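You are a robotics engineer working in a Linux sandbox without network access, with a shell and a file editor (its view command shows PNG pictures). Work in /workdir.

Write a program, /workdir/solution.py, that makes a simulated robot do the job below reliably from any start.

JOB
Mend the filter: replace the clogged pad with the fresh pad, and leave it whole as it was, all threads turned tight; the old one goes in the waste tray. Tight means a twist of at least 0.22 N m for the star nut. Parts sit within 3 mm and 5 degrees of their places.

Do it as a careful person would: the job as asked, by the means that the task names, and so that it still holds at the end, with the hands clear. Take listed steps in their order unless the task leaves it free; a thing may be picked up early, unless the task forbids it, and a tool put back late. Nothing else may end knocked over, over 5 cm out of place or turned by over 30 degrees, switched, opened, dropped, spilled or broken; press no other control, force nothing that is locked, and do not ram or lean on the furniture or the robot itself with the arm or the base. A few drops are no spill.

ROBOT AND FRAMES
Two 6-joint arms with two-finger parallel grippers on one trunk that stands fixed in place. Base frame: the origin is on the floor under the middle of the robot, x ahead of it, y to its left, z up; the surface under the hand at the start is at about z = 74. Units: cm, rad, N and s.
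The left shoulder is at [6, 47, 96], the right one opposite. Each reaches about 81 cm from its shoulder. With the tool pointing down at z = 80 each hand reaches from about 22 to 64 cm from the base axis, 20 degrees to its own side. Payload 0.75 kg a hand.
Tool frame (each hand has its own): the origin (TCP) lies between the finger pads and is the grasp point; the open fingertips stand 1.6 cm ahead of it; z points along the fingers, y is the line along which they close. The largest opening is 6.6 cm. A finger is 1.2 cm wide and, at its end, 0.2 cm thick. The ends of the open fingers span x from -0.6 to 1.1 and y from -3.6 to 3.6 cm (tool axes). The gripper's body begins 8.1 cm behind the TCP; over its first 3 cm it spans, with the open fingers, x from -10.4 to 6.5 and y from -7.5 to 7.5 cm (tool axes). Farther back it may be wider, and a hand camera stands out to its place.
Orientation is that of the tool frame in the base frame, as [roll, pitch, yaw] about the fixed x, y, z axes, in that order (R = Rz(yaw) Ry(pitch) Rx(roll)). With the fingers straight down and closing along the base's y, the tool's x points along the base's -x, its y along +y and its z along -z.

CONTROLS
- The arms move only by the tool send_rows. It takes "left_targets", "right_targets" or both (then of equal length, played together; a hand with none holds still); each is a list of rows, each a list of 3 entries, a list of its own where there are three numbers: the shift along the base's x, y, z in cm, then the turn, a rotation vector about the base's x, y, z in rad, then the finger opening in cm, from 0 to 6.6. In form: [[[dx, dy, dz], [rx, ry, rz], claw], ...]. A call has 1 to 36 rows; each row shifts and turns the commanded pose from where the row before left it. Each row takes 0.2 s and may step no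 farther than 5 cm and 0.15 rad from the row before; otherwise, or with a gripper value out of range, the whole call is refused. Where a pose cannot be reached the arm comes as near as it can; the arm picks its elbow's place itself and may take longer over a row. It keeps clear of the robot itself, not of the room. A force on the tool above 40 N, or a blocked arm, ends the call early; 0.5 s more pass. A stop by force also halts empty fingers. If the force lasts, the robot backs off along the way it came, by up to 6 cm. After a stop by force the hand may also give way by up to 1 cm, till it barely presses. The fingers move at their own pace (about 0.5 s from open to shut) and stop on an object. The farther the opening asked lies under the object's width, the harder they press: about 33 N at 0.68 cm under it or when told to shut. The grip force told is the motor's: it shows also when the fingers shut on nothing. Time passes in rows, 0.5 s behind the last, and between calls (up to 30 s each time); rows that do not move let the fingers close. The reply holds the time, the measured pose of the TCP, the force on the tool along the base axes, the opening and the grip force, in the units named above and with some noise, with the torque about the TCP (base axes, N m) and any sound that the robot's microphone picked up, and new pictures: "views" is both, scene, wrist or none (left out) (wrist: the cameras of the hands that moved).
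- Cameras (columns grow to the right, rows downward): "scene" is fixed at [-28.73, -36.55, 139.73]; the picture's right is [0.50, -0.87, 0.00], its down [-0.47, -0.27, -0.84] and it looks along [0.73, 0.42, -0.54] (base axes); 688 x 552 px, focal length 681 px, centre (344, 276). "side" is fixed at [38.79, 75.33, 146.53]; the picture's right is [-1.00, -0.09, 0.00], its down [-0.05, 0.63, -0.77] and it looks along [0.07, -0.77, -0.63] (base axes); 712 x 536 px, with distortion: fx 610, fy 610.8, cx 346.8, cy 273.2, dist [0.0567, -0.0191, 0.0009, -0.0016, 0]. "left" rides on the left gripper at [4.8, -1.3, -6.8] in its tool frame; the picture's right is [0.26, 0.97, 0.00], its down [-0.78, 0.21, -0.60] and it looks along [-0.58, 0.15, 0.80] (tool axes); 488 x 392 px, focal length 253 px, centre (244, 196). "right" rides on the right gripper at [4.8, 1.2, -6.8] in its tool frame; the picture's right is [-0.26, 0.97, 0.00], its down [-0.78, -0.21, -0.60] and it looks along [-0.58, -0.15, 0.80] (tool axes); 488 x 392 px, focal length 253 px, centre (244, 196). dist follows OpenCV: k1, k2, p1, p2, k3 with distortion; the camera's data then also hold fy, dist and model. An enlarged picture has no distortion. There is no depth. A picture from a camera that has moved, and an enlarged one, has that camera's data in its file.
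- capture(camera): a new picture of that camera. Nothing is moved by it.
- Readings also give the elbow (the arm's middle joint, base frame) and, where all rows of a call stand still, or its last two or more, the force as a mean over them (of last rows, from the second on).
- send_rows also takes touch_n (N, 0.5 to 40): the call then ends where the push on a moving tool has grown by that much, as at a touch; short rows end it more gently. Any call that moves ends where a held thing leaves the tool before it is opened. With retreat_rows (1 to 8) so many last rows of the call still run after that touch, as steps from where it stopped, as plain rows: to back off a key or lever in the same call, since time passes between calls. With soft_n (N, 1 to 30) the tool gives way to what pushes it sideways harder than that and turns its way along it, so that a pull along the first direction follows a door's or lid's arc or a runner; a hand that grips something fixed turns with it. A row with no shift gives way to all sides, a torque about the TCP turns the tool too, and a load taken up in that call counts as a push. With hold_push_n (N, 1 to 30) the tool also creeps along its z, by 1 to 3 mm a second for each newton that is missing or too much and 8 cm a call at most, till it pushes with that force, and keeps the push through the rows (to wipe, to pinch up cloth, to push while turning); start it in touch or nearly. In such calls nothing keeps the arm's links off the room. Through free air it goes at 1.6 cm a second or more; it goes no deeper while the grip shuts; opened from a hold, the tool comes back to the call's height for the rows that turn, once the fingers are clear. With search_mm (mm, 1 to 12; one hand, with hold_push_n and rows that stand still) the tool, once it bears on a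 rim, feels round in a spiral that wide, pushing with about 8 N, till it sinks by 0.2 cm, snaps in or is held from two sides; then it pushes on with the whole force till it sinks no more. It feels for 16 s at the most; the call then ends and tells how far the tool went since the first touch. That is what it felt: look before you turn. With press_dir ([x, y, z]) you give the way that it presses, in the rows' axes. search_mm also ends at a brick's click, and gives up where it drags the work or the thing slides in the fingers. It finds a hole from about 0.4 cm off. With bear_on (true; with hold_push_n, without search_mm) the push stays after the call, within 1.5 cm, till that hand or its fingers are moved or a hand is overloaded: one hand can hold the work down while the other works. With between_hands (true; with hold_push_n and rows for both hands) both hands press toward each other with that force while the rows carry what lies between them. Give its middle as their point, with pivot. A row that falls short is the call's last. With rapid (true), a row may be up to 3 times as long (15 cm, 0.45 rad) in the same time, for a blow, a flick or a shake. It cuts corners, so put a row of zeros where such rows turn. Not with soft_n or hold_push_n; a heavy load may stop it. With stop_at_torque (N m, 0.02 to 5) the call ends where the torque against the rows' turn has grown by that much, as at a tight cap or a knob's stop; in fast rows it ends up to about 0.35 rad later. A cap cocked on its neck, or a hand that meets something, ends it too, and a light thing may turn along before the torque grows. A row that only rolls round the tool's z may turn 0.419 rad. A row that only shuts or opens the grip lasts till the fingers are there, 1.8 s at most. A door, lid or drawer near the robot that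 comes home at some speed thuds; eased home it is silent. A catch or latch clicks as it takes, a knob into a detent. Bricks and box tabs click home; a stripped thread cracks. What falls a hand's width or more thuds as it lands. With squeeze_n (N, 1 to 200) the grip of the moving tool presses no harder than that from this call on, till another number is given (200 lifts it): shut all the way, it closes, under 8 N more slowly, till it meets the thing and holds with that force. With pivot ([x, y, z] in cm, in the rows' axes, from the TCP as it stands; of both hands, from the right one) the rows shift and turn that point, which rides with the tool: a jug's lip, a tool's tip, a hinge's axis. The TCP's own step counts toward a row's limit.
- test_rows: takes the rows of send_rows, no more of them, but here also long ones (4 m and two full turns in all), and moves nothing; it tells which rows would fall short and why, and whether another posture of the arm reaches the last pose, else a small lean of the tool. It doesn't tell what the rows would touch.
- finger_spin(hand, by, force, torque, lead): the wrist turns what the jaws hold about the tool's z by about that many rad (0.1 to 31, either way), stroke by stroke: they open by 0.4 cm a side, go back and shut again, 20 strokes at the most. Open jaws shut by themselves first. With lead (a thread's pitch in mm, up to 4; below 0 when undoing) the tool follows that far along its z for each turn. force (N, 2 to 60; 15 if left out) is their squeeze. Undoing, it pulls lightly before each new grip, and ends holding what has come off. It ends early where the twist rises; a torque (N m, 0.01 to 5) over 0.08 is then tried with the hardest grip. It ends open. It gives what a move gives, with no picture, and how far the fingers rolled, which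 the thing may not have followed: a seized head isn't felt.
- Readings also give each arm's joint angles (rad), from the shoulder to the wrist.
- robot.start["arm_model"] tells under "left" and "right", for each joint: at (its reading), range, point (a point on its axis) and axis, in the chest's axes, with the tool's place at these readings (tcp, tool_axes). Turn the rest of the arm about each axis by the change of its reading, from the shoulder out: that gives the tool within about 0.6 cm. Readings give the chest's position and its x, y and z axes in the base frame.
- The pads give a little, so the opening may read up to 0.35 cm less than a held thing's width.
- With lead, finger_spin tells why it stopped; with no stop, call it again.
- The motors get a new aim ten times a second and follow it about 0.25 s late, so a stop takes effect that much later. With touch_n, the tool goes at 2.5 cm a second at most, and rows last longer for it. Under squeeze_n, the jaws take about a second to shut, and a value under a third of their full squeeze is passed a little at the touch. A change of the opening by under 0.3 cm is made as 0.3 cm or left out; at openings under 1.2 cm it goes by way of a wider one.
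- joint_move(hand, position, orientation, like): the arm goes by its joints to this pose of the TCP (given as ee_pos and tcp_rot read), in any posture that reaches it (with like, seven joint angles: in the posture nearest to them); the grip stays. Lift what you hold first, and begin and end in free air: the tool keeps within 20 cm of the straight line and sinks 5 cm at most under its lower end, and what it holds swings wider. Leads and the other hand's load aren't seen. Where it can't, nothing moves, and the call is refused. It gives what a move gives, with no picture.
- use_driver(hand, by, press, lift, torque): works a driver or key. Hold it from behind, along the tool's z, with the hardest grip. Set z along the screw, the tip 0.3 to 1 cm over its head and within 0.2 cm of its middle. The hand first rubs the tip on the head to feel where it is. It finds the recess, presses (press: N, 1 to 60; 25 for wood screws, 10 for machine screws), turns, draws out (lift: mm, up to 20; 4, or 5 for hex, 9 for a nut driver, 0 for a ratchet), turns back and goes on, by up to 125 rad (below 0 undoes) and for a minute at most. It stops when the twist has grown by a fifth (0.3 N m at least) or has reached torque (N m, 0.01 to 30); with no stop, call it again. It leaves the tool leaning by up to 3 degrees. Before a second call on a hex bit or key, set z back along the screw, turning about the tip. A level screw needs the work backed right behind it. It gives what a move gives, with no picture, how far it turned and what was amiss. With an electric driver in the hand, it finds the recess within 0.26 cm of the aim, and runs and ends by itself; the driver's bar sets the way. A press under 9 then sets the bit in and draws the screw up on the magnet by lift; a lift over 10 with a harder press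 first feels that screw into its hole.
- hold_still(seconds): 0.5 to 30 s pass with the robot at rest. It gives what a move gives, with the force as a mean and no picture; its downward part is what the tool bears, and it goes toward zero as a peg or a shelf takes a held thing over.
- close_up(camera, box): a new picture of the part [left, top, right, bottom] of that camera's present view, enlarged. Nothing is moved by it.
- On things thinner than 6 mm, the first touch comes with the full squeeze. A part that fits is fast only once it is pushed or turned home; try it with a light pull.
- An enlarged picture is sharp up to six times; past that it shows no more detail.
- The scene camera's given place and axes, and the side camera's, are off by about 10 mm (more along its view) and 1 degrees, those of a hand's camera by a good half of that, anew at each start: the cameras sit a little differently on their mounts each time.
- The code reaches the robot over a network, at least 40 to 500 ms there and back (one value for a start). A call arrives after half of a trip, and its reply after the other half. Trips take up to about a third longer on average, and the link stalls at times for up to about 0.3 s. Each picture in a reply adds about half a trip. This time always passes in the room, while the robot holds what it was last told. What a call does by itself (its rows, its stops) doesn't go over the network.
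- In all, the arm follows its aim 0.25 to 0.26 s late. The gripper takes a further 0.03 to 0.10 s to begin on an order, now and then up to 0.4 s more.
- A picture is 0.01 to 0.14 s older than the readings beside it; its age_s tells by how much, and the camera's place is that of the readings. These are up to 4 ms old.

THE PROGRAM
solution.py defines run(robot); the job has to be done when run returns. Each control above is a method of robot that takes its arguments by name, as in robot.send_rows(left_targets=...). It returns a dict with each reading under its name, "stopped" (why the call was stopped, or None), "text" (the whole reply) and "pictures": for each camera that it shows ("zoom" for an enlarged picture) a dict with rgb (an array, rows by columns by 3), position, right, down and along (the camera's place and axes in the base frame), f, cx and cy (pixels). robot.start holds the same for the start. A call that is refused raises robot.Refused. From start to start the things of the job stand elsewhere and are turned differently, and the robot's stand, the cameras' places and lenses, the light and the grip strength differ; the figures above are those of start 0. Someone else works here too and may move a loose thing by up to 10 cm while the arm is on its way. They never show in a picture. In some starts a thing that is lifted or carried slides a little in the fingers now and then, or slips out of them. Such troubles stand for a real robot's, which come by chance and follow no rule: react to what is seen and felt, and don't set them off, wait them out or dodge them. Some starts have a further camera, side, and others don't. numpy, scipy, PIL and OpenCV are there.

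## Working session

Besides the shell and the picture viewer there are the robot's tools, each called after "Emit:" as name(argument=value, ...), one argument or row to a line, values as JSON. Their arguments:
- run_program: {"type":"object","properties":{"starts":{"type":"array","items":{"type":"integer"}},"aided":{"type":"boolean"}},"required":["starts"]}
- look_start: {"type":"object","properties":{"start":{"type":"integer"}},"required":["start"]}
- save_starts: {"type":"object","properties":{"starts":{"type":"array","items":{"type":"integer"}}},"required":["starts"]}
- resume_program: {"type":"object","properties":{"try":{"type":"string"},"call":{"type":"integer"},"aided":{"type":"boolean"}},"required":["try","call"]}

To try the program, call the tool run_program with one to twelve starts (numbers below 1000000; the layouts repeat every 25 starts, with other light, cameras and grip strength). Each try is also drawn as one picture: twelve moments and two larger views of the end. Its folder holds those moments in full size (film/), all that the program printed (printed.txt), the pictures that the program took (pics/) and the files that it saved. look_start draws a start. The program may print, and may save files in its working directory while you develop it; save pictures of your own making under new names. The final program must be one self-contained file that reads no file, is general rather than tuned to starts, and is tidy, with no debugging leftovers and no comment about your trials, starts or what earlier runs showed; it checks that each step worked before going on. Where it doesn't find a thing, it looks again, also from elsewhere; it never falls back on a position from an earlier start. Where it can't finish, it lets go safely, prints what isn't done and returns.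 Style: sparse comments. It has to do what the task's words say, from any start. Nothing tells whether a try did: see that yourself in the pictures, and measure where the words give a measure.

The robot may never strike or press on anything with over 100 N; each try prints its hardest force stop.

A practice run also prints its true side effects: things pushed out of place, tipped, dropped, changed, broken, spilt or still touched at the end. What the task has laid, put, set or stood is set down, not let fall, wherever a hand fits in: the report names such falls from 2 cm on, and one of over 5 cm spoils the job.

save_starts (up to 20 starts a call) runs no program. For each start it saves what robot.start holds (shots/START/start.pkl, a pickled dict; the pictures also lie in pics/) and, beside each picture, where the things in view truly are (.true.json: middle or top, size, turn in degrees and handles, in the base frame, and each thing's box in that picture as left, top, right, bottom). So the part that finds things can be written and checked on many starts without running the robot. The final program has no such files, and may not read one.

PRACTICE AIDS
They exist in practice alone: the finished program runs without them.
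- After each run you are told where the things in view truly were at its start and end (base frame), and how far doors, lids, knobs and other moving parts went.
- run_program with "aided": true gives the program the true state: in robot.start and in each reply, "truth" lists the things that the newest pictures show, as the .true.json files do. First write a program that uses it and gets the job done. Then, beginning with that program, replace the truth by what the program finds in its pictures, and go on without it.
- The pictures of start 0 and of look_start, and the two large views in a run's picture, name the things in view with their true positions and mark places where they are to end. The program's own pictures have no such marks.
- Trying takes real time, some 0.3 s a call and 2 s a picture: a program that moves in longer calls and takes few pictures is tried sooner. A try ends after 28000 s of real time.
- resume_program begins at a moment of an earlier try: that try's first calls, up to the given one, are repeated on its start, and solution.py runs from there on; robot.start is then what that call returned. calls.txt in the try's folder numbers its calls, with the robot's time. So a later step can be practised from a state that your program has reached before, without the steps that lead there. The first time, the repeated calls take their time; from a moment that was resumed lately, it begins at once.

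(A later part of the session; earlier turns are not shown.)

```bash
cd /workdir; cat > summ.py <<'E'
import pickle,json,glob,numpy as np,cv2
for s in range(25):
    d=pickle.load(open(f'shots/{s}/start.pkl','rb'))
    T={}
    for f in glob.glob(f'shots/{s}/pics/*.true.json'):
        for t in json.load(open(f))['things']:
            T[(t['name'],tuple(t.get('centre',t.get('top'))))]=t
    print('==',s,list(d['pictures']),d['chest position'],d['left_ee_pos'],d['right_ee_pos'],d['pictures']['scene']['position'], d['arm_model']['left']['point'][0])
    for t in sorted(T.values(),key=lambda t:t.get('centre',t.get('top'))[2]):
        print('    ',t['name'],t.get('centre',t.get('top')),t['size'],t['yaw'],t.get('foot_top_z'))
ims=[cv2.resize(pickle.load(open(f'shots/{s}/start.pkl','rb'))['pictures']['scene']['rgb'],(516,414)) for s in range(25)]
for k in range(3):
    x=ims[k*9:k*9+9]
    while len(x)<9:x.append(x[0]*0)
    cv2.imwrite(f'pics/m{k}.png',np.vstack([np.hstack(x[i*3:i*3+3]) for i in range(3)])[...,::-1])
E
python3 summ.py
```

```text
== 0 ['scene', 'right', 'left', 'side'] [0.01, -0.0, 96.0] [29.25, 20.08, 112.3] [33.99, -9.15, 100.62] [-28.73 -36.55 139.73] [6.0, 47.0, -4.8]
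     fresh pad [39.6, -30.1, 74.4] [12.4, 5.8, 0.9] -148.0 [74.0, 74.9]
     scrap [57.0, -25.0, 74.4] [17.4, 10.4] -90.0 None
     waste tray [57.0, -25.0, 75.4] [18.0, 11.0, 2.8] -90.0 [74.0, 76.8]
     clogged pad [39.9, 10.0, 77.9] [12.4, 5.8, 0.9] -62.0 [77.5, 78.4]
     collector plate [39.9, 10.0, 79.1] [12.4, 5.0, 1.4] -62.0 [78.4, 79.8]
     filter foot [39.9, 10.0, 79.7] [20.0, 12.0, 11.5] -62.0 [74.0, 85.5]
     feed plate [39.9, 10.0, 80.5] [12.4, 5.8, 1.4] -62.0 [79.8, 81.2]
     coarse pad [39.9, 10.0, 81.6] [12.4, 5.0, 0.9] -62.0 [81.2, 82.1]
     head plate [39.9, 10.0, 83.9] [12.4, 5.8, 3.6] -62.0 [82.1, 85.7]
     star nut [37.7, 14.3, 84.6] [3.6, 3.6, 2.2] -62.0 [83.5, 85.7]
     star nut [42.2, 5.8, 84.6] [3.6, 3.6, 2.2] -62.0 [83.5, 85.7]
== 1 ['scene', 'right', 'left', 'side'] [0.01, -0.01, 95.99] [30.47, 18.07, 109.75] [34.09, -8.76, 100.6] [-12.67 101.35 127.87] [6.0, 47.0, -4.8]
     fresh pad [47.3, -3.9, 74.4] [12.4, 5.8, 0.9] -5.0 [74.0, 74.9]
     scrap [36.4, -15.8, 74.4] [17.4, 10.4] -1.0 None
     waste tray [36.4, -15.8, 75.4] [18.0, 11.0, 2.8] -1.0 [74.0, 76.8]
     clogged pad [47.8, 15.2, 77.9] [12.4, 5.8, 0.9] -138.0 [77.5, 78.4]
     collector plate [47.8, 15.2, 79.1] [12.4, 5.0, 1.4] -138.0 [78.4, 79.8]
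     filter foot [47.8, 15.2, 79.7] [20.0, 12.0, 11.5] -138.0 [74.0, 85.5]
     feed plate [47.8, 15.2, 80.5] [12.4, 5.8, 1.4] -138.0 [79.8, 81.2]
     coarse pad [47.8, 15.2, 81.6] [12.4, 5.0, 0.9] -138.0 [81.2, 82.1]
     head plate [47.8, 15.2, 83.9] [12.4, 5.8, 3.6] -138.0 [82.1, 85.7]
     star nut [51.4, 18.4, 84.6] [3.6, 3.6, 2.2] -138.0 [83.5, 85.7]
     star nut [44.2, 12.0, 84.6] [3.6, 3.6, 2.2] -138.0 [83.5, 85.7]
== 2 ['scene', 'right', 'left', 'side'] [0.01, 0.0, 96.0] [34.94, 22.91, 104.13] [28.23, -5.74, 104.82] [ 27.12 108.35 158.01] [6.0, 47.0, -4.8]
     fresh pad [21.8, -4.8, 74.4] [12.4, 5.8, 0.9] 153.0 [74.0, 74.9]
     scrap [47.1, -17.2, 74.4] [17.4, 10.4] 92.0 None
     waste tray [47.1, -17.2, 75.4] [18.0, 11.0, 2.8] 92.0 [74.0, 76.8]
     clogged pad [46.4, 10.3, 77.9] [12.4, 5.8, 0.9] -78.0 [77.5, 78.4]
     collector plate [46.4, 10.3, 79.1] [12.4, 5.0, 1.4] -78.0 [78.4, 79.8]
     filter foot [46.4, 10.3, 79.7] [20.0, 12.0, 11.5] -78.0 [74.0, 85.5]
     feed plate [46.4, 10.3, 80.5] [12.4, 5.8, 1.4] -78.0 [79.8, 81.2]
     coarse pad [46.4, 10.3, 81.6] [12.4, 5.0, 0.9] -78.0 [81.2, 82.1]
     head plate [46.4, 10.3, 83.9] [12.4, 5.8, 3.6] -78.0 [82.1, 85.7]
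     star nut [45.4, 15.0, 84.6] [3.6, 3.6, 2.2] -78.0 [83.5, 85.7]
     star nut [47.5, 5.7, 84.6] [3.6, 3.6, 2.2] -78.0 [83.5, 85.7]
     filter leaflet [74.3, 18.1, 87.3] [42.0, 19.3, 26.5] -102.0 [74.0, 100.5]
== 3 ['scene', 'right', 'left', 'side'] [0.0, 0.0, 96.0] [28.63, 20.86, 111.68] [28.2, -6.21, 104.07] [ 14.97 -93.1  159.96] [6.0, 47.0, -4.8]
     fresh pad [37.9, -13.5, 74.4] [12.4, 5.8, 0.9] -57.0 [74.0, 74.9]
     scrap [57.0, -15.0, 74.4] [17.4, 10.4] -90.0 None
     waste tray [57.0, -15.0, 75.4] [18.0, 11.0, 2.8] -90.0 [74.0, 76.8]
     clogged pad [46.5, 17.5, 77.9] [12.4, 5.8, 0.9] -54.0 [77.5, 78.4]
     collector plate [46.5, 17.5, 79.1] [12.4, 5.0, 1.4] -54.0 [78.4, 79.8]
     filter foot [46.5, 17.5, 79.7] [20.0, 12.0, 11.5] -54.0 [74.0, 85.5]
     feed plate [46.5, 17.5, 80.5] [12.4, 5.8, 1.4] -54.0 [79.8, 81.2]
     coarse pad [46.5, 17.5, 81.6] [12.4, 5.0, 0.9] -54.0 [81.2, 82.1]
     head plate [46.5, 17.5, 83.9] [12.4, 5.8, 3.6] -54.0 [82.1, 85.7]
     star nut [43.7, 21.3, 84.6] [3.6, 3.6, 2.2] -54.0 [83.5, 85.7]
     star nut [49.4, 13.6, 84.6] [3.6, 3.6, 2.2] -54.0 [83.5, 85.7]
== 4 ['scene', 'right', 'left', 'side'] [0.0, 0.0, 96.0] [37.52, 18.36, 100.74] [33.43, -11.09, 100.66] [ 25.93  75.16 136.88] [6.0, 47.0, -4.8]
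     fresh pad [30.0, -21.7, 74.4] [12.4, 5.8, 0.9] -72.0 [74.0, 74.9]
     scrap [52.0, -20.0, 74.4] [17.4, 10.4] -90.0 None
     waste tray [52.0, -20.0, 75.4] [18.0, 11.0, 2.8] -90.0 [74.0, 76.8]
     clogged pad [38.3, 6.8, 77.9] [12.4, 5.8, 0.9] -97.0 [77.5, 78.4]
     collector plate [38.3, 6.8, 79.1] [12.4, 5.0, 1.4] -97.0 [78.4, 79.8]
     filter foot [38.3, 6.8, 79.7] [20.0, 12.0, 11.5] -97.0 [74.0, 85.5]
     feed plate [38.3, 6.8, 80.5] [12.4, 5.8, 1.4] -97.0 [79.8, 81.2]
     coarse pad [38.3, 6.8, 81.6] [12.4, 5.0, 0.9] -97.0 [81.2, 82.1]
     head plate [38.3, 6.8, 83.9] [12.4, 5.8, 3.6] -97.0 [82.1, 85.7]
     star nut [38.9, 11.6, 84.6] [3.6, 3.6, 2.2] -97.0 [83.5, 85.7]
     star nut [37.7, 2.1, 84.6] [3.6, 3.6, 2.2] -97.0 [83.5, 85.7]
     filter leaflet [71.9, 17.0, 87.3] [42.0, 19.3, 26.5] -89.0 [74.0, 100.5]
== 5 ['scene', 'right', 'left', 'side'] [0.01, -0.0, 96.0] [38.57, 33.6, 106.11] [28.65, -2.36, 103.48] [-42.22 -59.53 156.18] [6.0, 47.0, -4.8]
     fresh pad [34.2, -15.3, 74.4] [12.4, 5.8, 0.9] 161.0 [74.0, 74.9]
     scrap [52.0, -15.0, 74.4] [17.4, 10.4] -90.0 None
     waste tray [52.0, -15.0, 75.4] [18.0, 11.0, 2.8] -90.0 [74.0, 76.8]
     clogged pad [40.8, 18.2, 77.9] [12.4, 5.8, 0.9] -66.0 [77.5, 78.4]
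     collector plate [40.8, 18.2, 79.1] [12.4, 5.0, 1.4] -66.0 [78.4, 79.8]
     filter foot [40.8, 18.2, 79.7] [20.0, 12.0, 11.5] -66.0 [74.0, 85.5]
     feed plate [40.8, 18.2, 80.5] [12.4, 5.8, 1.4] -66.0 [79.8, 81.2]
     coarse pad [40.8, 18.2, 81.6] [12.4, 5.0, 0.9] -66.0 [81.2, 82.1]
     head plate [40.8, 18.2, 83.9] [12.4, 5.8, 3.6] -66.0 [82.1, 85.7]
     star nut [38.8, 22.6, 84.6] [3.6, 3.6, 2.2] -66.0 [83.5, 85.7]
     star nut [42.8, 13.8, 84.6] [3.6, 3.6, 2.2] -66.0 [83.5, 85.7]
     filter leaflet [71.1, 20.8, 87.3] [42.0, 19.3, 26.5] -96.0 [74.0, 100.5]
== 6 ['scene', 'right', 'left', 'side'] [-0.01, -0.03, 96.02] [30.33, 18.2, 108.24] [34.27, -8.27, 102.66] [ 1.0000e-02 -1.0523e+02  1.1359e+02] [6.0, 47.0, -4.8]
     fresh pad [33.2, -18.0, 74.4] [12.4, 5.8, 0.9] 10.0 [74.0, 74.9]
     scrap [57.0, -20.0, 74.4] [17.4, 10.4] -90.0 None
     waste tray [57.0, -20.0, 75.4] [18.0, 11.0, 2.8] -90.0 [74.0, 76.8]
     clogged pad [49.6, 16.3, 77.9] [12.4, 5.8, 0.9] -110.0 [77.5, 78.4]
     collector plate [49.6, 16.3, 79.1] [12.4, 5.0, 1.4] -110.0 [78.4, 79.8]
     filter foot [49.6, 16.3, 79.7] [20.0, 12.0, 11.5] -110.0 [74.0, 85.5]
     feed plate [49.6, 16.3, 80.5] [12.4, 5.8, 1.4] -110.0 [79.8, 81.2]
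     coarse pad [49.6, 16.3, 81.6] [12.4, 5.0, 0.9] -110.0 [81.2, 82.1]
     head plate [49.6, 16.3, 83.9] [12.4, 5.8, 3.6] -110.0 [82.1, 85.7]
     star nut [51.2, 20.9, 84.6] [3.6, 3.6, 2.2] -110.0 [83.5, 85.7]
     star nut [48.0, 11.8, 84.6] [3.6, 3.6, 2.2] -110.0 [83.5, 85.7]
== 7 ['scene', 'right', 'left', 'side'] [0.01, -0.01, 95.98] [35.39, 22.29, 107.39] [34.88, -4.37, 100.52] [ 31.95  74.35 146.1 ] [6.0, 47.0, -4.8]
     fresh pad [26.7, -8.1, 74.4] [12.4, 5.8, 0.9] 156.0 [74.0, 74.9]
     scrap [52.0, -20.0, 74.4] [17.4, 10.4] -90.0 None
     waste tray [52.0, -20.0, 75.4] [18.0, 11.0, 2.8] -90.0 [74.0, 76.8]
     clogged pad [39.4, 13.2, 77.9] [12.4, 5.8, 0.9] -111.0 [77.5, 78.4]
     collector plate [39.4, 13.2, 79.1] [12.4, 5.0, 1.4] -111.0 [78.4, 79.8]
     filter foot [39.4, 13.2, 79.7] [20.0, 12.0, 11.5] -111.0 [74.0, 85.5]
     feed plate [39.4, 13.2, 80.5] [12.4, 5.8, 1.4] -111.0 [79.8, 81.2]
     coarse pad [39.4, 13.2, 81.6] [12.4, 5.0, 0.9] -111.0 [81.2, 82.1]
     head plate [39.4, 13.2, 83.9] [12.4, 5.8, 3.6] -111.0 [82.1, 85.7]
     star nut [41.1, 17.7, 84.6] [3.6, 3.6, 2.2] -111.0 [83.5, 85.7]
     star nut [37.6, 8.7, 84.6] [3.6, 3.6, 2.2] -111.0 [83.5, 85.7]
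     filter leaflet [70.7, 20.1, 87.3] [42.0, 19.3, 26.5] -100.0 [74.0, 100.5]
== 8 ['scene', 'right', 'left', 'side'] [-0.01, 0.0, 96.01] [31.24, 16.74, 104.59] [33.53, -10.96, 100.67] [ 28.41  76.31 108.8 ] [6.0, 47.0, -4.8]
     fresh pad [38.6, -11.0, 74.4] [12.4, 5.8, 0.9] 81.0 [74.0, 74.9]
     scrap [58.0, -13.9, 74.4] [17.4, 10.4] -116.0 None
     waste tray [58.0, -13.9, 75.4] [18.0, 11.0, 2.8] -116.0 [74.0, 76.8]
     clogged pad [52.5, 13.9, 77.9] [12.4, 5.8, 0.9] -141.0 [77.5, 78.4]
     collector plate [52.5, 13.9, 79.1] [12.4, 5.0, 1.4] -141.0 [78.4, 79.8]
     filter foot [52.5, 13.9, 79.7] [20.0, 12.0, 11.5] -141.0 [74.0, 85.5]
     feed plate [52.5, 13.9, 80.5] [12.4, 5.8, 1.4] -141.0 [79.8, 81.2]
     coarse pad [52.5, 13.9, 81.6] [12.4, 5.0, 0.9] -141.0 [81.2, 82.1]
     head plate [52.5, 13.9, 83.9] [12.4, 5.8, 3.6] -141.0 [82.1, 85.7]
     star nut [56.2, 16.9, 84.6] [3.6, 3.6, 2.2] -141.0 [83.5, 85.7]
     star nut [48.8, 10.8, 84.6] [3.6, 3.6, 2.2] -141.0 [83.5, 85.7]
== 9 ['scene', 'right', 'left', 'side'] [-0.0, -0.0, 95.99] [27.15, 10.27, 106.71] [32.47, -13.73, 105.71] [  29.07 -118.83  112.93] [6.0, 47.0, -4.81]
     fresh pad [23.3, -21.5, 74.4] [12.4, 5.8, 0.9] -113.0 [74.0, 74.9]
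     scrap [52.0, -20.0, 74.4] [17.4, 10.4] -90.0 None
     waste tray [52.0, -20.0, 75.4] [18.0, 11.0, 2.8] -90.0 [74.0, 76.8]
     clogged pad [36.6, 5.8, 77.9] [12.4, 5.8, 0.9] -148.0 [77.5, 78.4]
     collector plate [36.6, 5.8, 79.1] [12.4, 5.0, 1.4] -148.0 [78.4, 79.8]
     filter foot [36.6, 5.8, 79.7] [20.0, 12.0, 11.5] -148.0 [74.0, 85.5]
     feed plate [36.6, 5.8, 80.5] [12.4, 5.8, 1.4] -148.0 [79.8, 81.2]
     coarse pad [36.6, 5.8, 81.6] [12.4, 5.0, 0.9] -148.0 [81.2, 82.1]
     head plate [36.6, 5.8, 83.9] [12.4, 5.8, 3.6] -148.0 [82.1, 85.7]
     star nut [40.6, 8.3, 84.6] [3.6, 3.6, 2.2] -148.0 [83.5, 85.7]
     star nut [32.5, 3.3, 84.6] [3.6, 3.6, 2.2] -148.0 [83.5, 85.7]
== 10 ['scene', 'right', 'left', 'side'] [0.0, 0.0, 96.01] [27.85, 7.85, 104.5] [30.45, -17.96, 110.75] [ 33.14 -62.33 154.3 ] [6.0, 47.0, -4.8]
     fresh pad [39.1, -22.6, 74.4] [12.4, 5.8, 0.9] 155.0 [74.0, 74.9]
     scrap [57.0, -25.0, 74.4] [17.4, 10.4] -90.0 None
     clogged pad [45.2, 2.1, 77.9] [12.4, 5.8, 0.9] -107.0 [77.5, 78.4]
     collector plate [45.2, 2.1, 79.1] [12.4, 5.0, 1.4] -107.0 [78.4, 79.8]
     filter foot [45.2, 2.1, 79.7] [20.0, 12.0, 11.5] -107.0 [74.0, 85.5]
     feed plate [45.2, 2.1, 80.5] [12.4, 5.8, 1.4] -107.0 [79.8, 81.2]
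     coarse pad [45.2, 2.1, 81.6] [12.4, 5.0, 0.9] -107.0 [81.2, 82.1]
     head plate [45.2, 2.1, 83.9] [12.4, 5.8, 3.6] -107.0 [82.1, 85.7]
     star nut [46.6, 6.7, 84.6] [3.6, 3.6, 2.2] -107.0 [83.5, 85.7]
     star nut [43.8, -2.5, 84.6] [3.6, 3.6, 2.2] -107.0 [83.5, 85.7]
== 11 ['scene', 'right', 'left', 'side'] [0.01, -0.01, 96.01] [36.89, 19.62, 103.32] [27.92, -7.37, 107.15] [ 23.16 -91.   173.24] [6.0, 47.0, -4.8]
     fresh pad [45.1, -33.4, 74.4] [12.4, 5.8, 0.9] -36.0 [74.0, 74.9]
     scrap [51.7, -16.2, 74.4] [17.4, 10.4] 94.0 None
     waste tray [51.7, -16.2, 75.4] [18.0, 11.0, 2.8] 94.0 [74.0, 76.8]
     clogged pad [45.3, 11.2, 77.9] [12.4, 5.8, 0.9] -101.0 [77.5, 78.4]
     collector plate [45.3, 11.2, 79.1] [12.4, 5.0, 1.4] -101.0 [78.4, 79.8]
     filter foot [45.3, 11.2, 79.7] [20.0, 12.0, 11.5] -101.0 [74.0, 85.5]
     feed plate [45.3, 11.2, 80.5] [12.4, 5.8, 1.4] -101.0 [79.8, 81.2]
     coarse pad [45.3, 11.2, 81.6] [12.4, 5.0, 0.9] -101.0 [81.2, 82.1]
     head plate [45.3, 11.2, 83.9] [12.4, 5.8, 3.6] -101.0 [82.1, 85.7]
     star nut [46.1, 15.9, 84.6] [3.6, 3.6, 2.2] -101.0 [83.5, 85.7]
     star nut [44.4, 6.5, 84.6] [3.6, 3.6, 2.2] -101.0 [83.5, 85.7]
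== 12 ['scene', 'right', 'left', 'side'] [0.01, -0.02, 96.01] [33.1, 31.01, 106.01] [28.69, -0.01, 100.56] [ 48.29 -89.19 171.4 ] [6.0, 47.0, -4.8]
     fresh pad [49.0, -0.3, 74.4] [12.4, 5.8, 0.9] -16.0 [74.0, 74.9]
     scrap [43.4, -16.8, 74.4] [17.4, 10.4] 140.0 None
     waste tray [43.4, -16.8, 75.4] [18.0, 11.0, 2.8] 140.0 [74.0, 76.8]
     clogged pad [43.5, 19.2, 77.9] [12.4, 5.8, 0.9] -53.0 [77.5, 78.4]
     collector plate [43.5, 19.2, 79.1] [12.4, 5.0, 1.4] -53.0 [78.4, 79.8]
     filter foot [43.5, 19.2, 79.7] [20.0, 12.0, 11.5] -53.0 [74.0, 85.5]
     feed plate [43.5, 19.2, 80.5] [12.4, 5.8, 1.4] -53.0 [79.8, 81.2]
     coarse pad [43.5, 19.2, 81.6] [12.4, 5.0, 0.9] -53.0 [81.2, 82.1]
     head plate [43.5, 19.2, 83.9] [12.4, 5.8, 3.6] -53.0 [82.1, 85.7]
     star nut [40.7, 23.0, 84.6] [3.6, 3.6, 2.2] -53.0 [83.5, 85.7]
     star nut [46.4, 15.3, 84.6] [3.6, 3.6, 2.2] -53.0 [83.5, 85.7]
== 13 ['scene', 'right', 'left', 'side'] [-0.0, 0.01, 96.01] [32.82, 13.19, 103.6] [33.47, -10.96, 100.6] [ 33.01 -62.93 144.64] [6.0, 47.0, -4.8]
     fresh pad [28.4, -8.5, 74.4] [12.4, 5.8, 0.9] 124.0 [74.0, 74.9]
     scrap [54.8, -17.2, 74.4] [17.4, 10.4] 11.0 None
     waste tray [54.8, -17.2, 75.4] [18.0, 11.0, 2.8] 11.0 [74.0, 76.8]
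     clogged pad [46.3, 3.4, 77.9] [12.4, 5.8, 0.9] -111.0 [77.5, 78.4]
     collector plate [46.3, 3.4, 79.1] [12.4, 5.0, 1.4] -111.0 [78.4, 79.8]
     filter foot [46.3, 3.4, 79.7] [20.0, 12.0, 11.5] -111.0 [74.0, 85.5]
     feed plate [46.3, 3.4, 80.5] [12.4, 5.8, 1.4] -111.0 [79.8, 81.2]
     coarse pad [46.3, 3.4, 81.6] [12.4, 5.0, 0.9] -111.0 [81.2, 82.1]
     head plate [46.3, 3.4, 83.9] [12.4, 5.8, 3.6] -111.0 [82.1, 85.7]
     star nut [48.0, 7.8, 84.6] [3.6, 3.6, 2.2] -111.0 [83.5, 85.7]
     star nut [44.6, -1.1, 84.6] [3.6, 3.6, 2.2] -111.0 [83.5, 85.7]
== 14 ['scene', 'right', 'left', 'side'] [0.01, 0.02, 95.99] [32.68, 13.51, 103.16] [36.83, -19.65, 100.8] [ 48.68  65.25 148.65] [6.0, 47.0, -4.8]
     fresh pad [54.5, -9.3, 74.4] [12.4, 5.8, 0.9] -101.0 [74.0, 74.9]
     scrap [52.0, -30.0, 74.4] [17.4, 10.4] -90.0 None
     waste tray [52.0, -30.0, 75.4] [18.0, 11.0, 2.8] -90.0 [74.0, 76.8]
     clogged pad [37.6, -0.8, 77.9] [12.4, 5.8, 0.9] -97.0 [77.5, 78.4]
     collector plate [37.6, -0.8, 79.1] [12.4, 5.0, 1.4] -97.0 [78.4, 79.8]
     filter foot [37.6, -0.8, 79.7] [20.0, 12.0, 11.5] -97.0 [74.0, 85.5]
     feed plate [37.6, -0.8, 80.5] [12.4, 5.8, 1.4] -97.0 [79.8, 81.2]
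     coarse pad [37.6, -0.8, 81.6] [12.4, 5.0, 0.9] -97.0 [81.2, 82.1]
     head plate [37.6, -0.8, 83.9] [12.4, 5.8, 3.6] -97.0 [82.1, 85.7]
     star nut [38.1, 4.0, 84.6] [3.6, 3.6, 2.2] -97.0 [83.5, 85.7]
     star nut [37.0, -5.5, 84.6] [3.6, 3.6, 2.2] -97.0 [83.5, 85.7]
== 15 ['scene', 'right', 'left', 'side'] [0.01, 0.01, 95.99] [44.77, 33.38, 103.16] [33.34, -11.35, 100.65] [ 91.5  -52.53 137.88] [6.0, 47.0, -4.8]
     fresh pad [50.4, -7.5, 74.4] [12.4, 5.8, 0.9] 167.0 [74.0, 74.9]
     scrap [41.3, -25.4, 74.4] [17.4, 10.4] 172.0 None
     waste tray [41.3, -25.4, 75.4] [18.0, 11.0, 2.8] 172.0 [74.0, 76.8]
     clogged pad [47.9, 12.3, 77.9] [12.4, 5.8, 0.9] -125.0 [77.5, 78.4]
     collector plate [47.9, 12.3, 79.1] [12.4, 5.0, 1.4] -125.0 [78.4, 79.8]
     filter foot [47.9, 12.3, 79.7] [20.0, 12.0, 11.5] -125.0 [74.0, 85.5]
     feed plate [47.9, 12.3, 80.5] [12.4, 5.8, 1.4] -125.0 [79.8, 81.2]
     coarse pad [47.9, 12.3, 81.6] [12.4, 5.0, 0.9] -125.0 [81.2, 82.1]
     head plate [47.9, 12.3, 83.9] [12.4, 5.8, 3.6] -125.0 [82.1, 85.7]
     star nut [50.7, 16.2, 84.6] [3.6, 3.6, 2.2] -125.0 [83.5, 85.7]
     star nut [45.1, 8.3, 84.6] [3.6, 3.6, 2.2] -125.0 [83.5, 85.7]
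== 16 ['scene', 'right', 'left', 'side'] [0.01, 0.0, 96.0] [44.66, 38.72, 106.12] [35.09, -2.24, 100.49] [ 32.76  76.44 136.51] [6.0, 47.0, -4.8]
     fresh pad [36.4, -2.5, 74.4] [12.4, 5.8, 0.9] -56.0 [74.0, 74.9]
     scrap [52.0, -2.8, 74.4] [17.4, 10.4] -98.0 None
     waste tray [52.0, -2.8, 75.4] [18.0, 11.0, 2.8] -98.0 [74.0, 76.8]
     clogged pad [54.9, 25.9, 77.9] [12.4, 5.8, 0.9] -56.0 [77.5, 78.4]
     collector plate [54.9, 25.9, 79.1] [12.4, 5.0, 1.4] -56.0 [78.4, 79.8]
     filter foot [54.9, 25.9, 79.7] [20.0, 12.0, 11.5] -56.0 [74.0, 85.5]
     feed plate [54.9, 25.9, 80.5] [12.4, 5.8, 1.4] -56.0 [79.8, 81.2]
     coarse pad [54.9, 25.9, 81.6] [12.4, 5.0, 0.9] -56.0 [81.2, 82.1]
     head plate [54.9, 25.9, 83.9] [12.4, 5.8, 3.6] -56.0 [82.1, 85.7]
     star nut [52.2, 29.8, 84.6] [3.6, 3.6, 2.2] -56.0 [83.5, 85.7]
     star nut [57.6, 21.9, 84.6] [3.6, 3.6, 2.2] -56.0 [83.5, 85.7]
== 17 ['scene', 'right', 'left', 'side'] [0.02, -0.01, 95.99] [27.46, 9.11, 108.54] [31.57, -15.93, 104.72] [ -0.54  79.43 224.39] [6.0, 47.0, -4.8]
     fresh pad [27.1, -20.1, 74.4] [12.4, 5.8, 0.9] 137.0 [74.0, 74.9]
     scrap [52.0, -30.0, 74.4] [17.4, 10.4] -90.0 None
     waste tray [52.0, -30.0, 75.4] [18.0, 11.0, 2.8] -90.0 [74.0, 76.8]
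     clogged pad [46.4, 5.7, 77.9] [12.4, 5.8, 0.9] -107.0 [77.5, 78.4]
     collector plate [46.4, 5.7, 79.1] [12.4, 5.0, 1.4] -107.0 [78.4, 79.8]
     filter foot [46.4, 5.7, 79.7] [20.0, 12.0, 11.5] -107.0 [74.0, 85.5]
     feed plate [46.4, 5.7, 80.5] [12.4, 5.8, 1.4] -107.0 [79.8, 81.2]
     coarse pad [46.4, 5.7, 81.6] [12.4, 5.0, 0.9] -107.0 [81.2, 82.1]
     head plate [46.4, 5.7, 83.9] [12.4, 5.8, 3.6] -107.0 [82.1, 85.7]
     star nut [47.8, 10.3, 84.6] [3.6, 3.6, 2.2] -107.0 [83.5, 85.7]
     star nut [45.0, 1.1, 84.6] [3.6, 3.6, 2.2] -107.0 [83.5, 85.7]
== 18 ['scene', 'right', 'left', 'side'] [-0.01, 0.0, 95.99] [37.98, 27.03, 107.88] [34.53, -6.84, 100.59] [ 30.98 -73.78 125.02] [6.0, 47.0, -4.8]
     fresh pad [32.7, -22.6, 74.4] [12.4, 5.8, 0.9] -101.0 [74.0, 74.9]
     scrap [52.0, -20.0, 74.4] [17.4, 10.4] -90.0 None
     waste tray [52.0, -20.0, 75.4] [18.0, 11.0, 2.8] -90.0 [74.0, 76.8]
     clogged pad [48.0, 20.0, 77.9] [12.4, 5.8, 0.9] -28.0 [77.5, 78.4]
     collector plate [48.0, 20.0, 79.1] [12.4, 5.0, 1.4] -28.0 [78.4, 79.8]
     filter foot [48.0, 20.0, 79.7] [20.0, 12.0, 11.5] -28.0 [74.0, 85.5]
     feed plate [48.0, 20.0, 80.5] [12.4, 5.8, 1.4] -28.0 [79.8, 81.2]
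     coarse pad [48.0, 20.0, 81.6] [12.4, 5.0, 0.9] -28.0 [81.2, 82.1]
     head plate [48.0, 20.0, 83.9] [12.4, 5.8, 3.6] -28.0 [82.1, 85.7]
     star nut [43.8, 22.3, 84.6] [3.6, 3.6, 2.2] -28.0 [83.5, 85.7]
     star nut [52.2, 17.8, 84.6] [3.6, 3.6, 2.2] -28.0 [83.5, 85.7]
== 19 ['scene', 'right', 'left', 'side'] [0.01, 0.02, 96.0] [30.03, 18.81, 108.41] [34.15, -8.51, 100.61] [ 38.28  50.7  155.66] [6.0, 47.0, -4.8]
     fresh pad [32.7, 7.5, 74.4] [12.4, 5.8, 0.9] 75.0 [74.0, 74.9]
     scrap [57.0, -15.0, 74.4] [17.4, 10.4] -90.0 None
     waste tray [57.0, -15.0, 75.4] [18.0, 11.0, 2.8] -90.0 [74.0, 76.8]
     clogged pad [52.7, 17.5, 77.9] [12.4, 5.8, 0.9] -94.0 [77.5, 78.4]
     collector plate [52.7, 17.5, 79.1] [12.4, 5.0, 1.4] -94.0 [78.4, 79.8]
     filter foot [52.7, 17.5, 79.7] [20.0, 12.0, 11.5] -94.0 [74.0, 85.5]
     feed plate [52.7, 17.5, 80.5] [12.4, 5.8, 1.4] -94.0 [79.8, 81.2]
     coarse pad [52.7, 17.5, 81.6] [12.4, 5.0, 0.9] -94.0 [81.2, 82.1]
     head plate [52.7, 17.5, 83.9] [12.4, 5.8, 3.6] -94.0 [82.1, 85.7]
     star nut [53.0, 22.3, 84.6] [3.6, 3.6, 2.2] -94.0 [83.5, 85.7]
     star nut [52.4, 12.7, 84.6] [3.6, 3.6, 2.2] -94.0 [83.5, 85.7]
== 20 ['scene', 'right', 'left', 'side'] [-0.0, -0.02, 96.0] [34.25, 24.12, 109.39] [33.4, -11.34, 100.68] [ 16.9  -77.34 115.81] [6.0, 47.0, -4.81]
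     fresh pad [33.9, -13.1, 74.4] [12.4, 5.8, 0.9] 167.0 [74.0, 74.9]
     scrap [55.5, -17.2, 74.4] [17.4, 10.4] 144.0 None
     waste tray [55.5, -17.2, 75.4] [18.0, 11.0, 2.8] 144.0 [74.0, 76.8]
     clogged pad [41.5, 10.4, 77.9] [12.4, 5.8, 0.9] -23.0 [77.5, 78.4]
     collector plate [41.5, 10.4, 79.1] [12.4, 5.0, 1.4] -23.0 [78.4, 79.8]
     filter foot [41.5, 10.4, 79.7] [20.0, 12.0, 11.5] -23.0 [74.0, 85.5]
     feed plate [41.5, 10.4, 80.5] [12.4, 5.8, 1.4] -23.0 [79.8, 81.2]
     coarse pad [41.5, 10.4, 81.6] [12.4, 5.0, 0.9] -23.0 [81.2, 82.1]
     head plate [41.5, 10.4, 83.9] [12.4, 5.8, 3.6] -23.0 [82.1, 85.7]
     star nut [37.1, 12.3, 84.6] [3.6, 3.6, 2.2] -23.0 [83.5, 85.7]
     star nut [45.9, 8.6, 84.6] [3.6, 3.6, 2.2] -23.0 [83.5, 85.7]
== 21 ['scene', 'right', 'left', 'side'] [-0.01, -0.01, 96.01] [36.1, 21.16, 105.78] [33.36, -11.52, 104.51] [ 63.24 129.76 126.87] [6.0, 47.0, -4.8]
     fresh pad [34.7, -4.8, 74.4] [12.4, 5.8, 0.9] 7.0 [74.0, 74.9]
     scrap [57.0, -15.0, 74.4] [17.4, 10.4] -90.0 None
     waste tray [57.0, -15.0, 75.4] [18.0, 11.0, 2.8] -90.0 [74.0, 76.8]
     clogged pad [44.6, 11.7, 77.9] [12.4, 5.8, 0.9] -155.0 [77.5, 78.4]
     collector plate [44.6, 11.7, 79.1] [12.4, 5.0, 1.4] -155.0 [78.4, 79.8]
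     filter foot [44.6, 11.7, 79.7] [20.0, 12.0, 11.5] -155.0 [74.0, 85.5]
     feed plate [44.6, 11.7, 80.5] [12.4, 5.8, 1.4] -155.0 [79.8, 81.2]
     coarse pad [44.6, 11.7, 81.6] [12.4, 5.0, 0.9] -155.0 [81.2, 82.1]
     head plate [44.6, 11.7, 83.9] [12.4, 5.8, 3.6] -155.0 [82.1, 85.7]
     star nut [49.0, 13.7, 84.6] [3.6, 3.6, 2.2] -155.0 [83.5, 85.7]
     star nut [40.3, 9.6, 84.6] [3.6, 3.6, 2.2] -155.0 [83.5, 85.7]
== 22 ['scene', 'right', 'left', 'side'] [-0.0, -0.01, 96.0] [36.32, 27.25, 102.89] [27.89, -7.25, 107.03] [-10.12 -96.23 128.95] [6.0, 47.0, -4.8]
     fresh pad [35.3, -19.0, 74.4] [12.4, 5.8, 0.9] -156.0 [74.0, 74.9]
     scrap [52.0, -20.0, 74.4] [17.4, 10.4] -90.0 None
     waste tray [52.0, -20.0, 75.4] [18.0, 11.0, 2.8] -90.0 [74.0, 76.8]
     clogged pad [46.3, 15.2, 77.9] [12.4, 5.8, 0.9] -58.0 [77.5, 78.4]
     collector plate [46.3, 15.2, 79.1] [12.4, 5.0, 1.4] -58.0 [78.4, 79.8]
     filter foot [46.3, 15.2, 79.7] [20.0, 12.0, 11.5] -58.0 [74.0, 85.5]
     feed plate [46.3, 15.2, 80.5] [12.4, 5.8, 1.4] -58.0 [79.8, 81.2]
     coarse pad [46.3, 15.2, 81.6] [12.4, 5.0, 0.9] -58.0 [81.2, 82.1]
     head plate [46.3, 15.2, 83.9] [12.4, 5.8, 3.6] -58.0 [82.1, 85.7]
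     star nut [43.8, 19.3, 84.6] [3.6, 3.6, 2.2] -58.0 [83.5, 85.7]
     star nut [48.8, 11.1, 84.6] [3.6, 3.6, 2.2] -58.0 [83.5, 85.7]
== 23 ['scene', 'right', 'left', 'side'] [-0.01, -0.02, 96.02] [38.25, 41.71, 107.53] [28.64, 1.96, 100.49] [ -1.91 -94.38 126.12] [6.0, 47.0, -4.8]
     fresh pad [41.6, 4.0, 74.4] [12.4, 5.8, 0.9] -99.0 [74.0, 74.9]
     scrap [36.5, -12.7, 74.4] [17.4, 10.4] -179.0 None
     waste tray [36.5, -12.7, 75.4] [18.0, 11.0, 2.8] -179.0 [74.0, 76.8]
     clogged pad [45.9, 26.0, 77.9] [12.4, 5.8, 0.9] -24.0 [77.5, 78.4]
     collector plate [45.9, 26.0, 79.1] [12.4, 5.0, 1.4] -24.0 [78.4, 79.8]
     filter foot [45.9, 26.0, 79.7] [20.0, 12.0, 11.5] -24.0 [74.0, 85.5]
     feed plate [45.9, 26.0, 80.5] [12.4, 5.8, 1.4] -24.0 [79.8, 81.2]
     coarse pad [45.9, 26.0, 81.6] [12.4, 5.0, 0.9] -24.0 [81.2, 82.1]
     head plate [45.9, 26.0, 83.9] [12.4, 5.8, 3.6] -24.0 [82.1, 85.7]
     star nut [41.5, 28.0, 84.6] [3.6, 3.6, 2.2] -24.0 [83.5, 85.7]
     star nut [50.3, 24.1, 84.6] [3.6, 3.6, 2.2] -24.0 [83.5, 85.7]
== 24 ['scene', 'right', 'left', 'side'] [-0.01, -0.01, 96.01] [37.36, 18.58, 100.71] [34.31, -8.1, 100.58] [ 32.25 -72.85 140.6 ] [6.0, 47.0, -4.8]
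     fresh pad [25.0, -16.5, 74.4] [12.4, 5.8, 0.9] -79.0 [74.0, 74.9]
     scrap [52.0, -20.0, 74.4] [17.4, 10.4] -90.0 None
     waste tray [52.0, -20.0, 75.4] [18.0, 11.0, 2.8] -90.0 [74.0, 76.8]
     clogged pad [37.2, 6.5, 77.9] [12.4, 5.8, 0.9] -96.0 [77.5, 78.4]
     collector plate [37.2, 6.5, 79.1] [12.4, 5.0, 1.4] -96.0 [78.4, 79.8]
     filter foot [37.2, 6.5, 79.7] [20.0, 12.0, 11.5] -96.0 [74.0, 85.5]
     feed plate [37.2, 6.5, 80.5] [12.4, 5.8, 1.4] -96.0 [79.8, 81.2]
     coarse pad [37.2, 6.5, 81.6] [12.4, 5.0, 0.9] -96.0 [81.2, 82.1]
     head plate [37.2, 6.5, 83.9] [12.4, 5.8, 3.6] -96.0 [82.1, 85.7]
     star nut [37.6, 11.3, 84.6] [3.6, 3.6, 2.2] -96.0 [83.5, 85.7]
     star nut [36.7, 1.7, 84.6] [3.6, 3.6, 2.2] -96.0 [83.5, 85.7]
```

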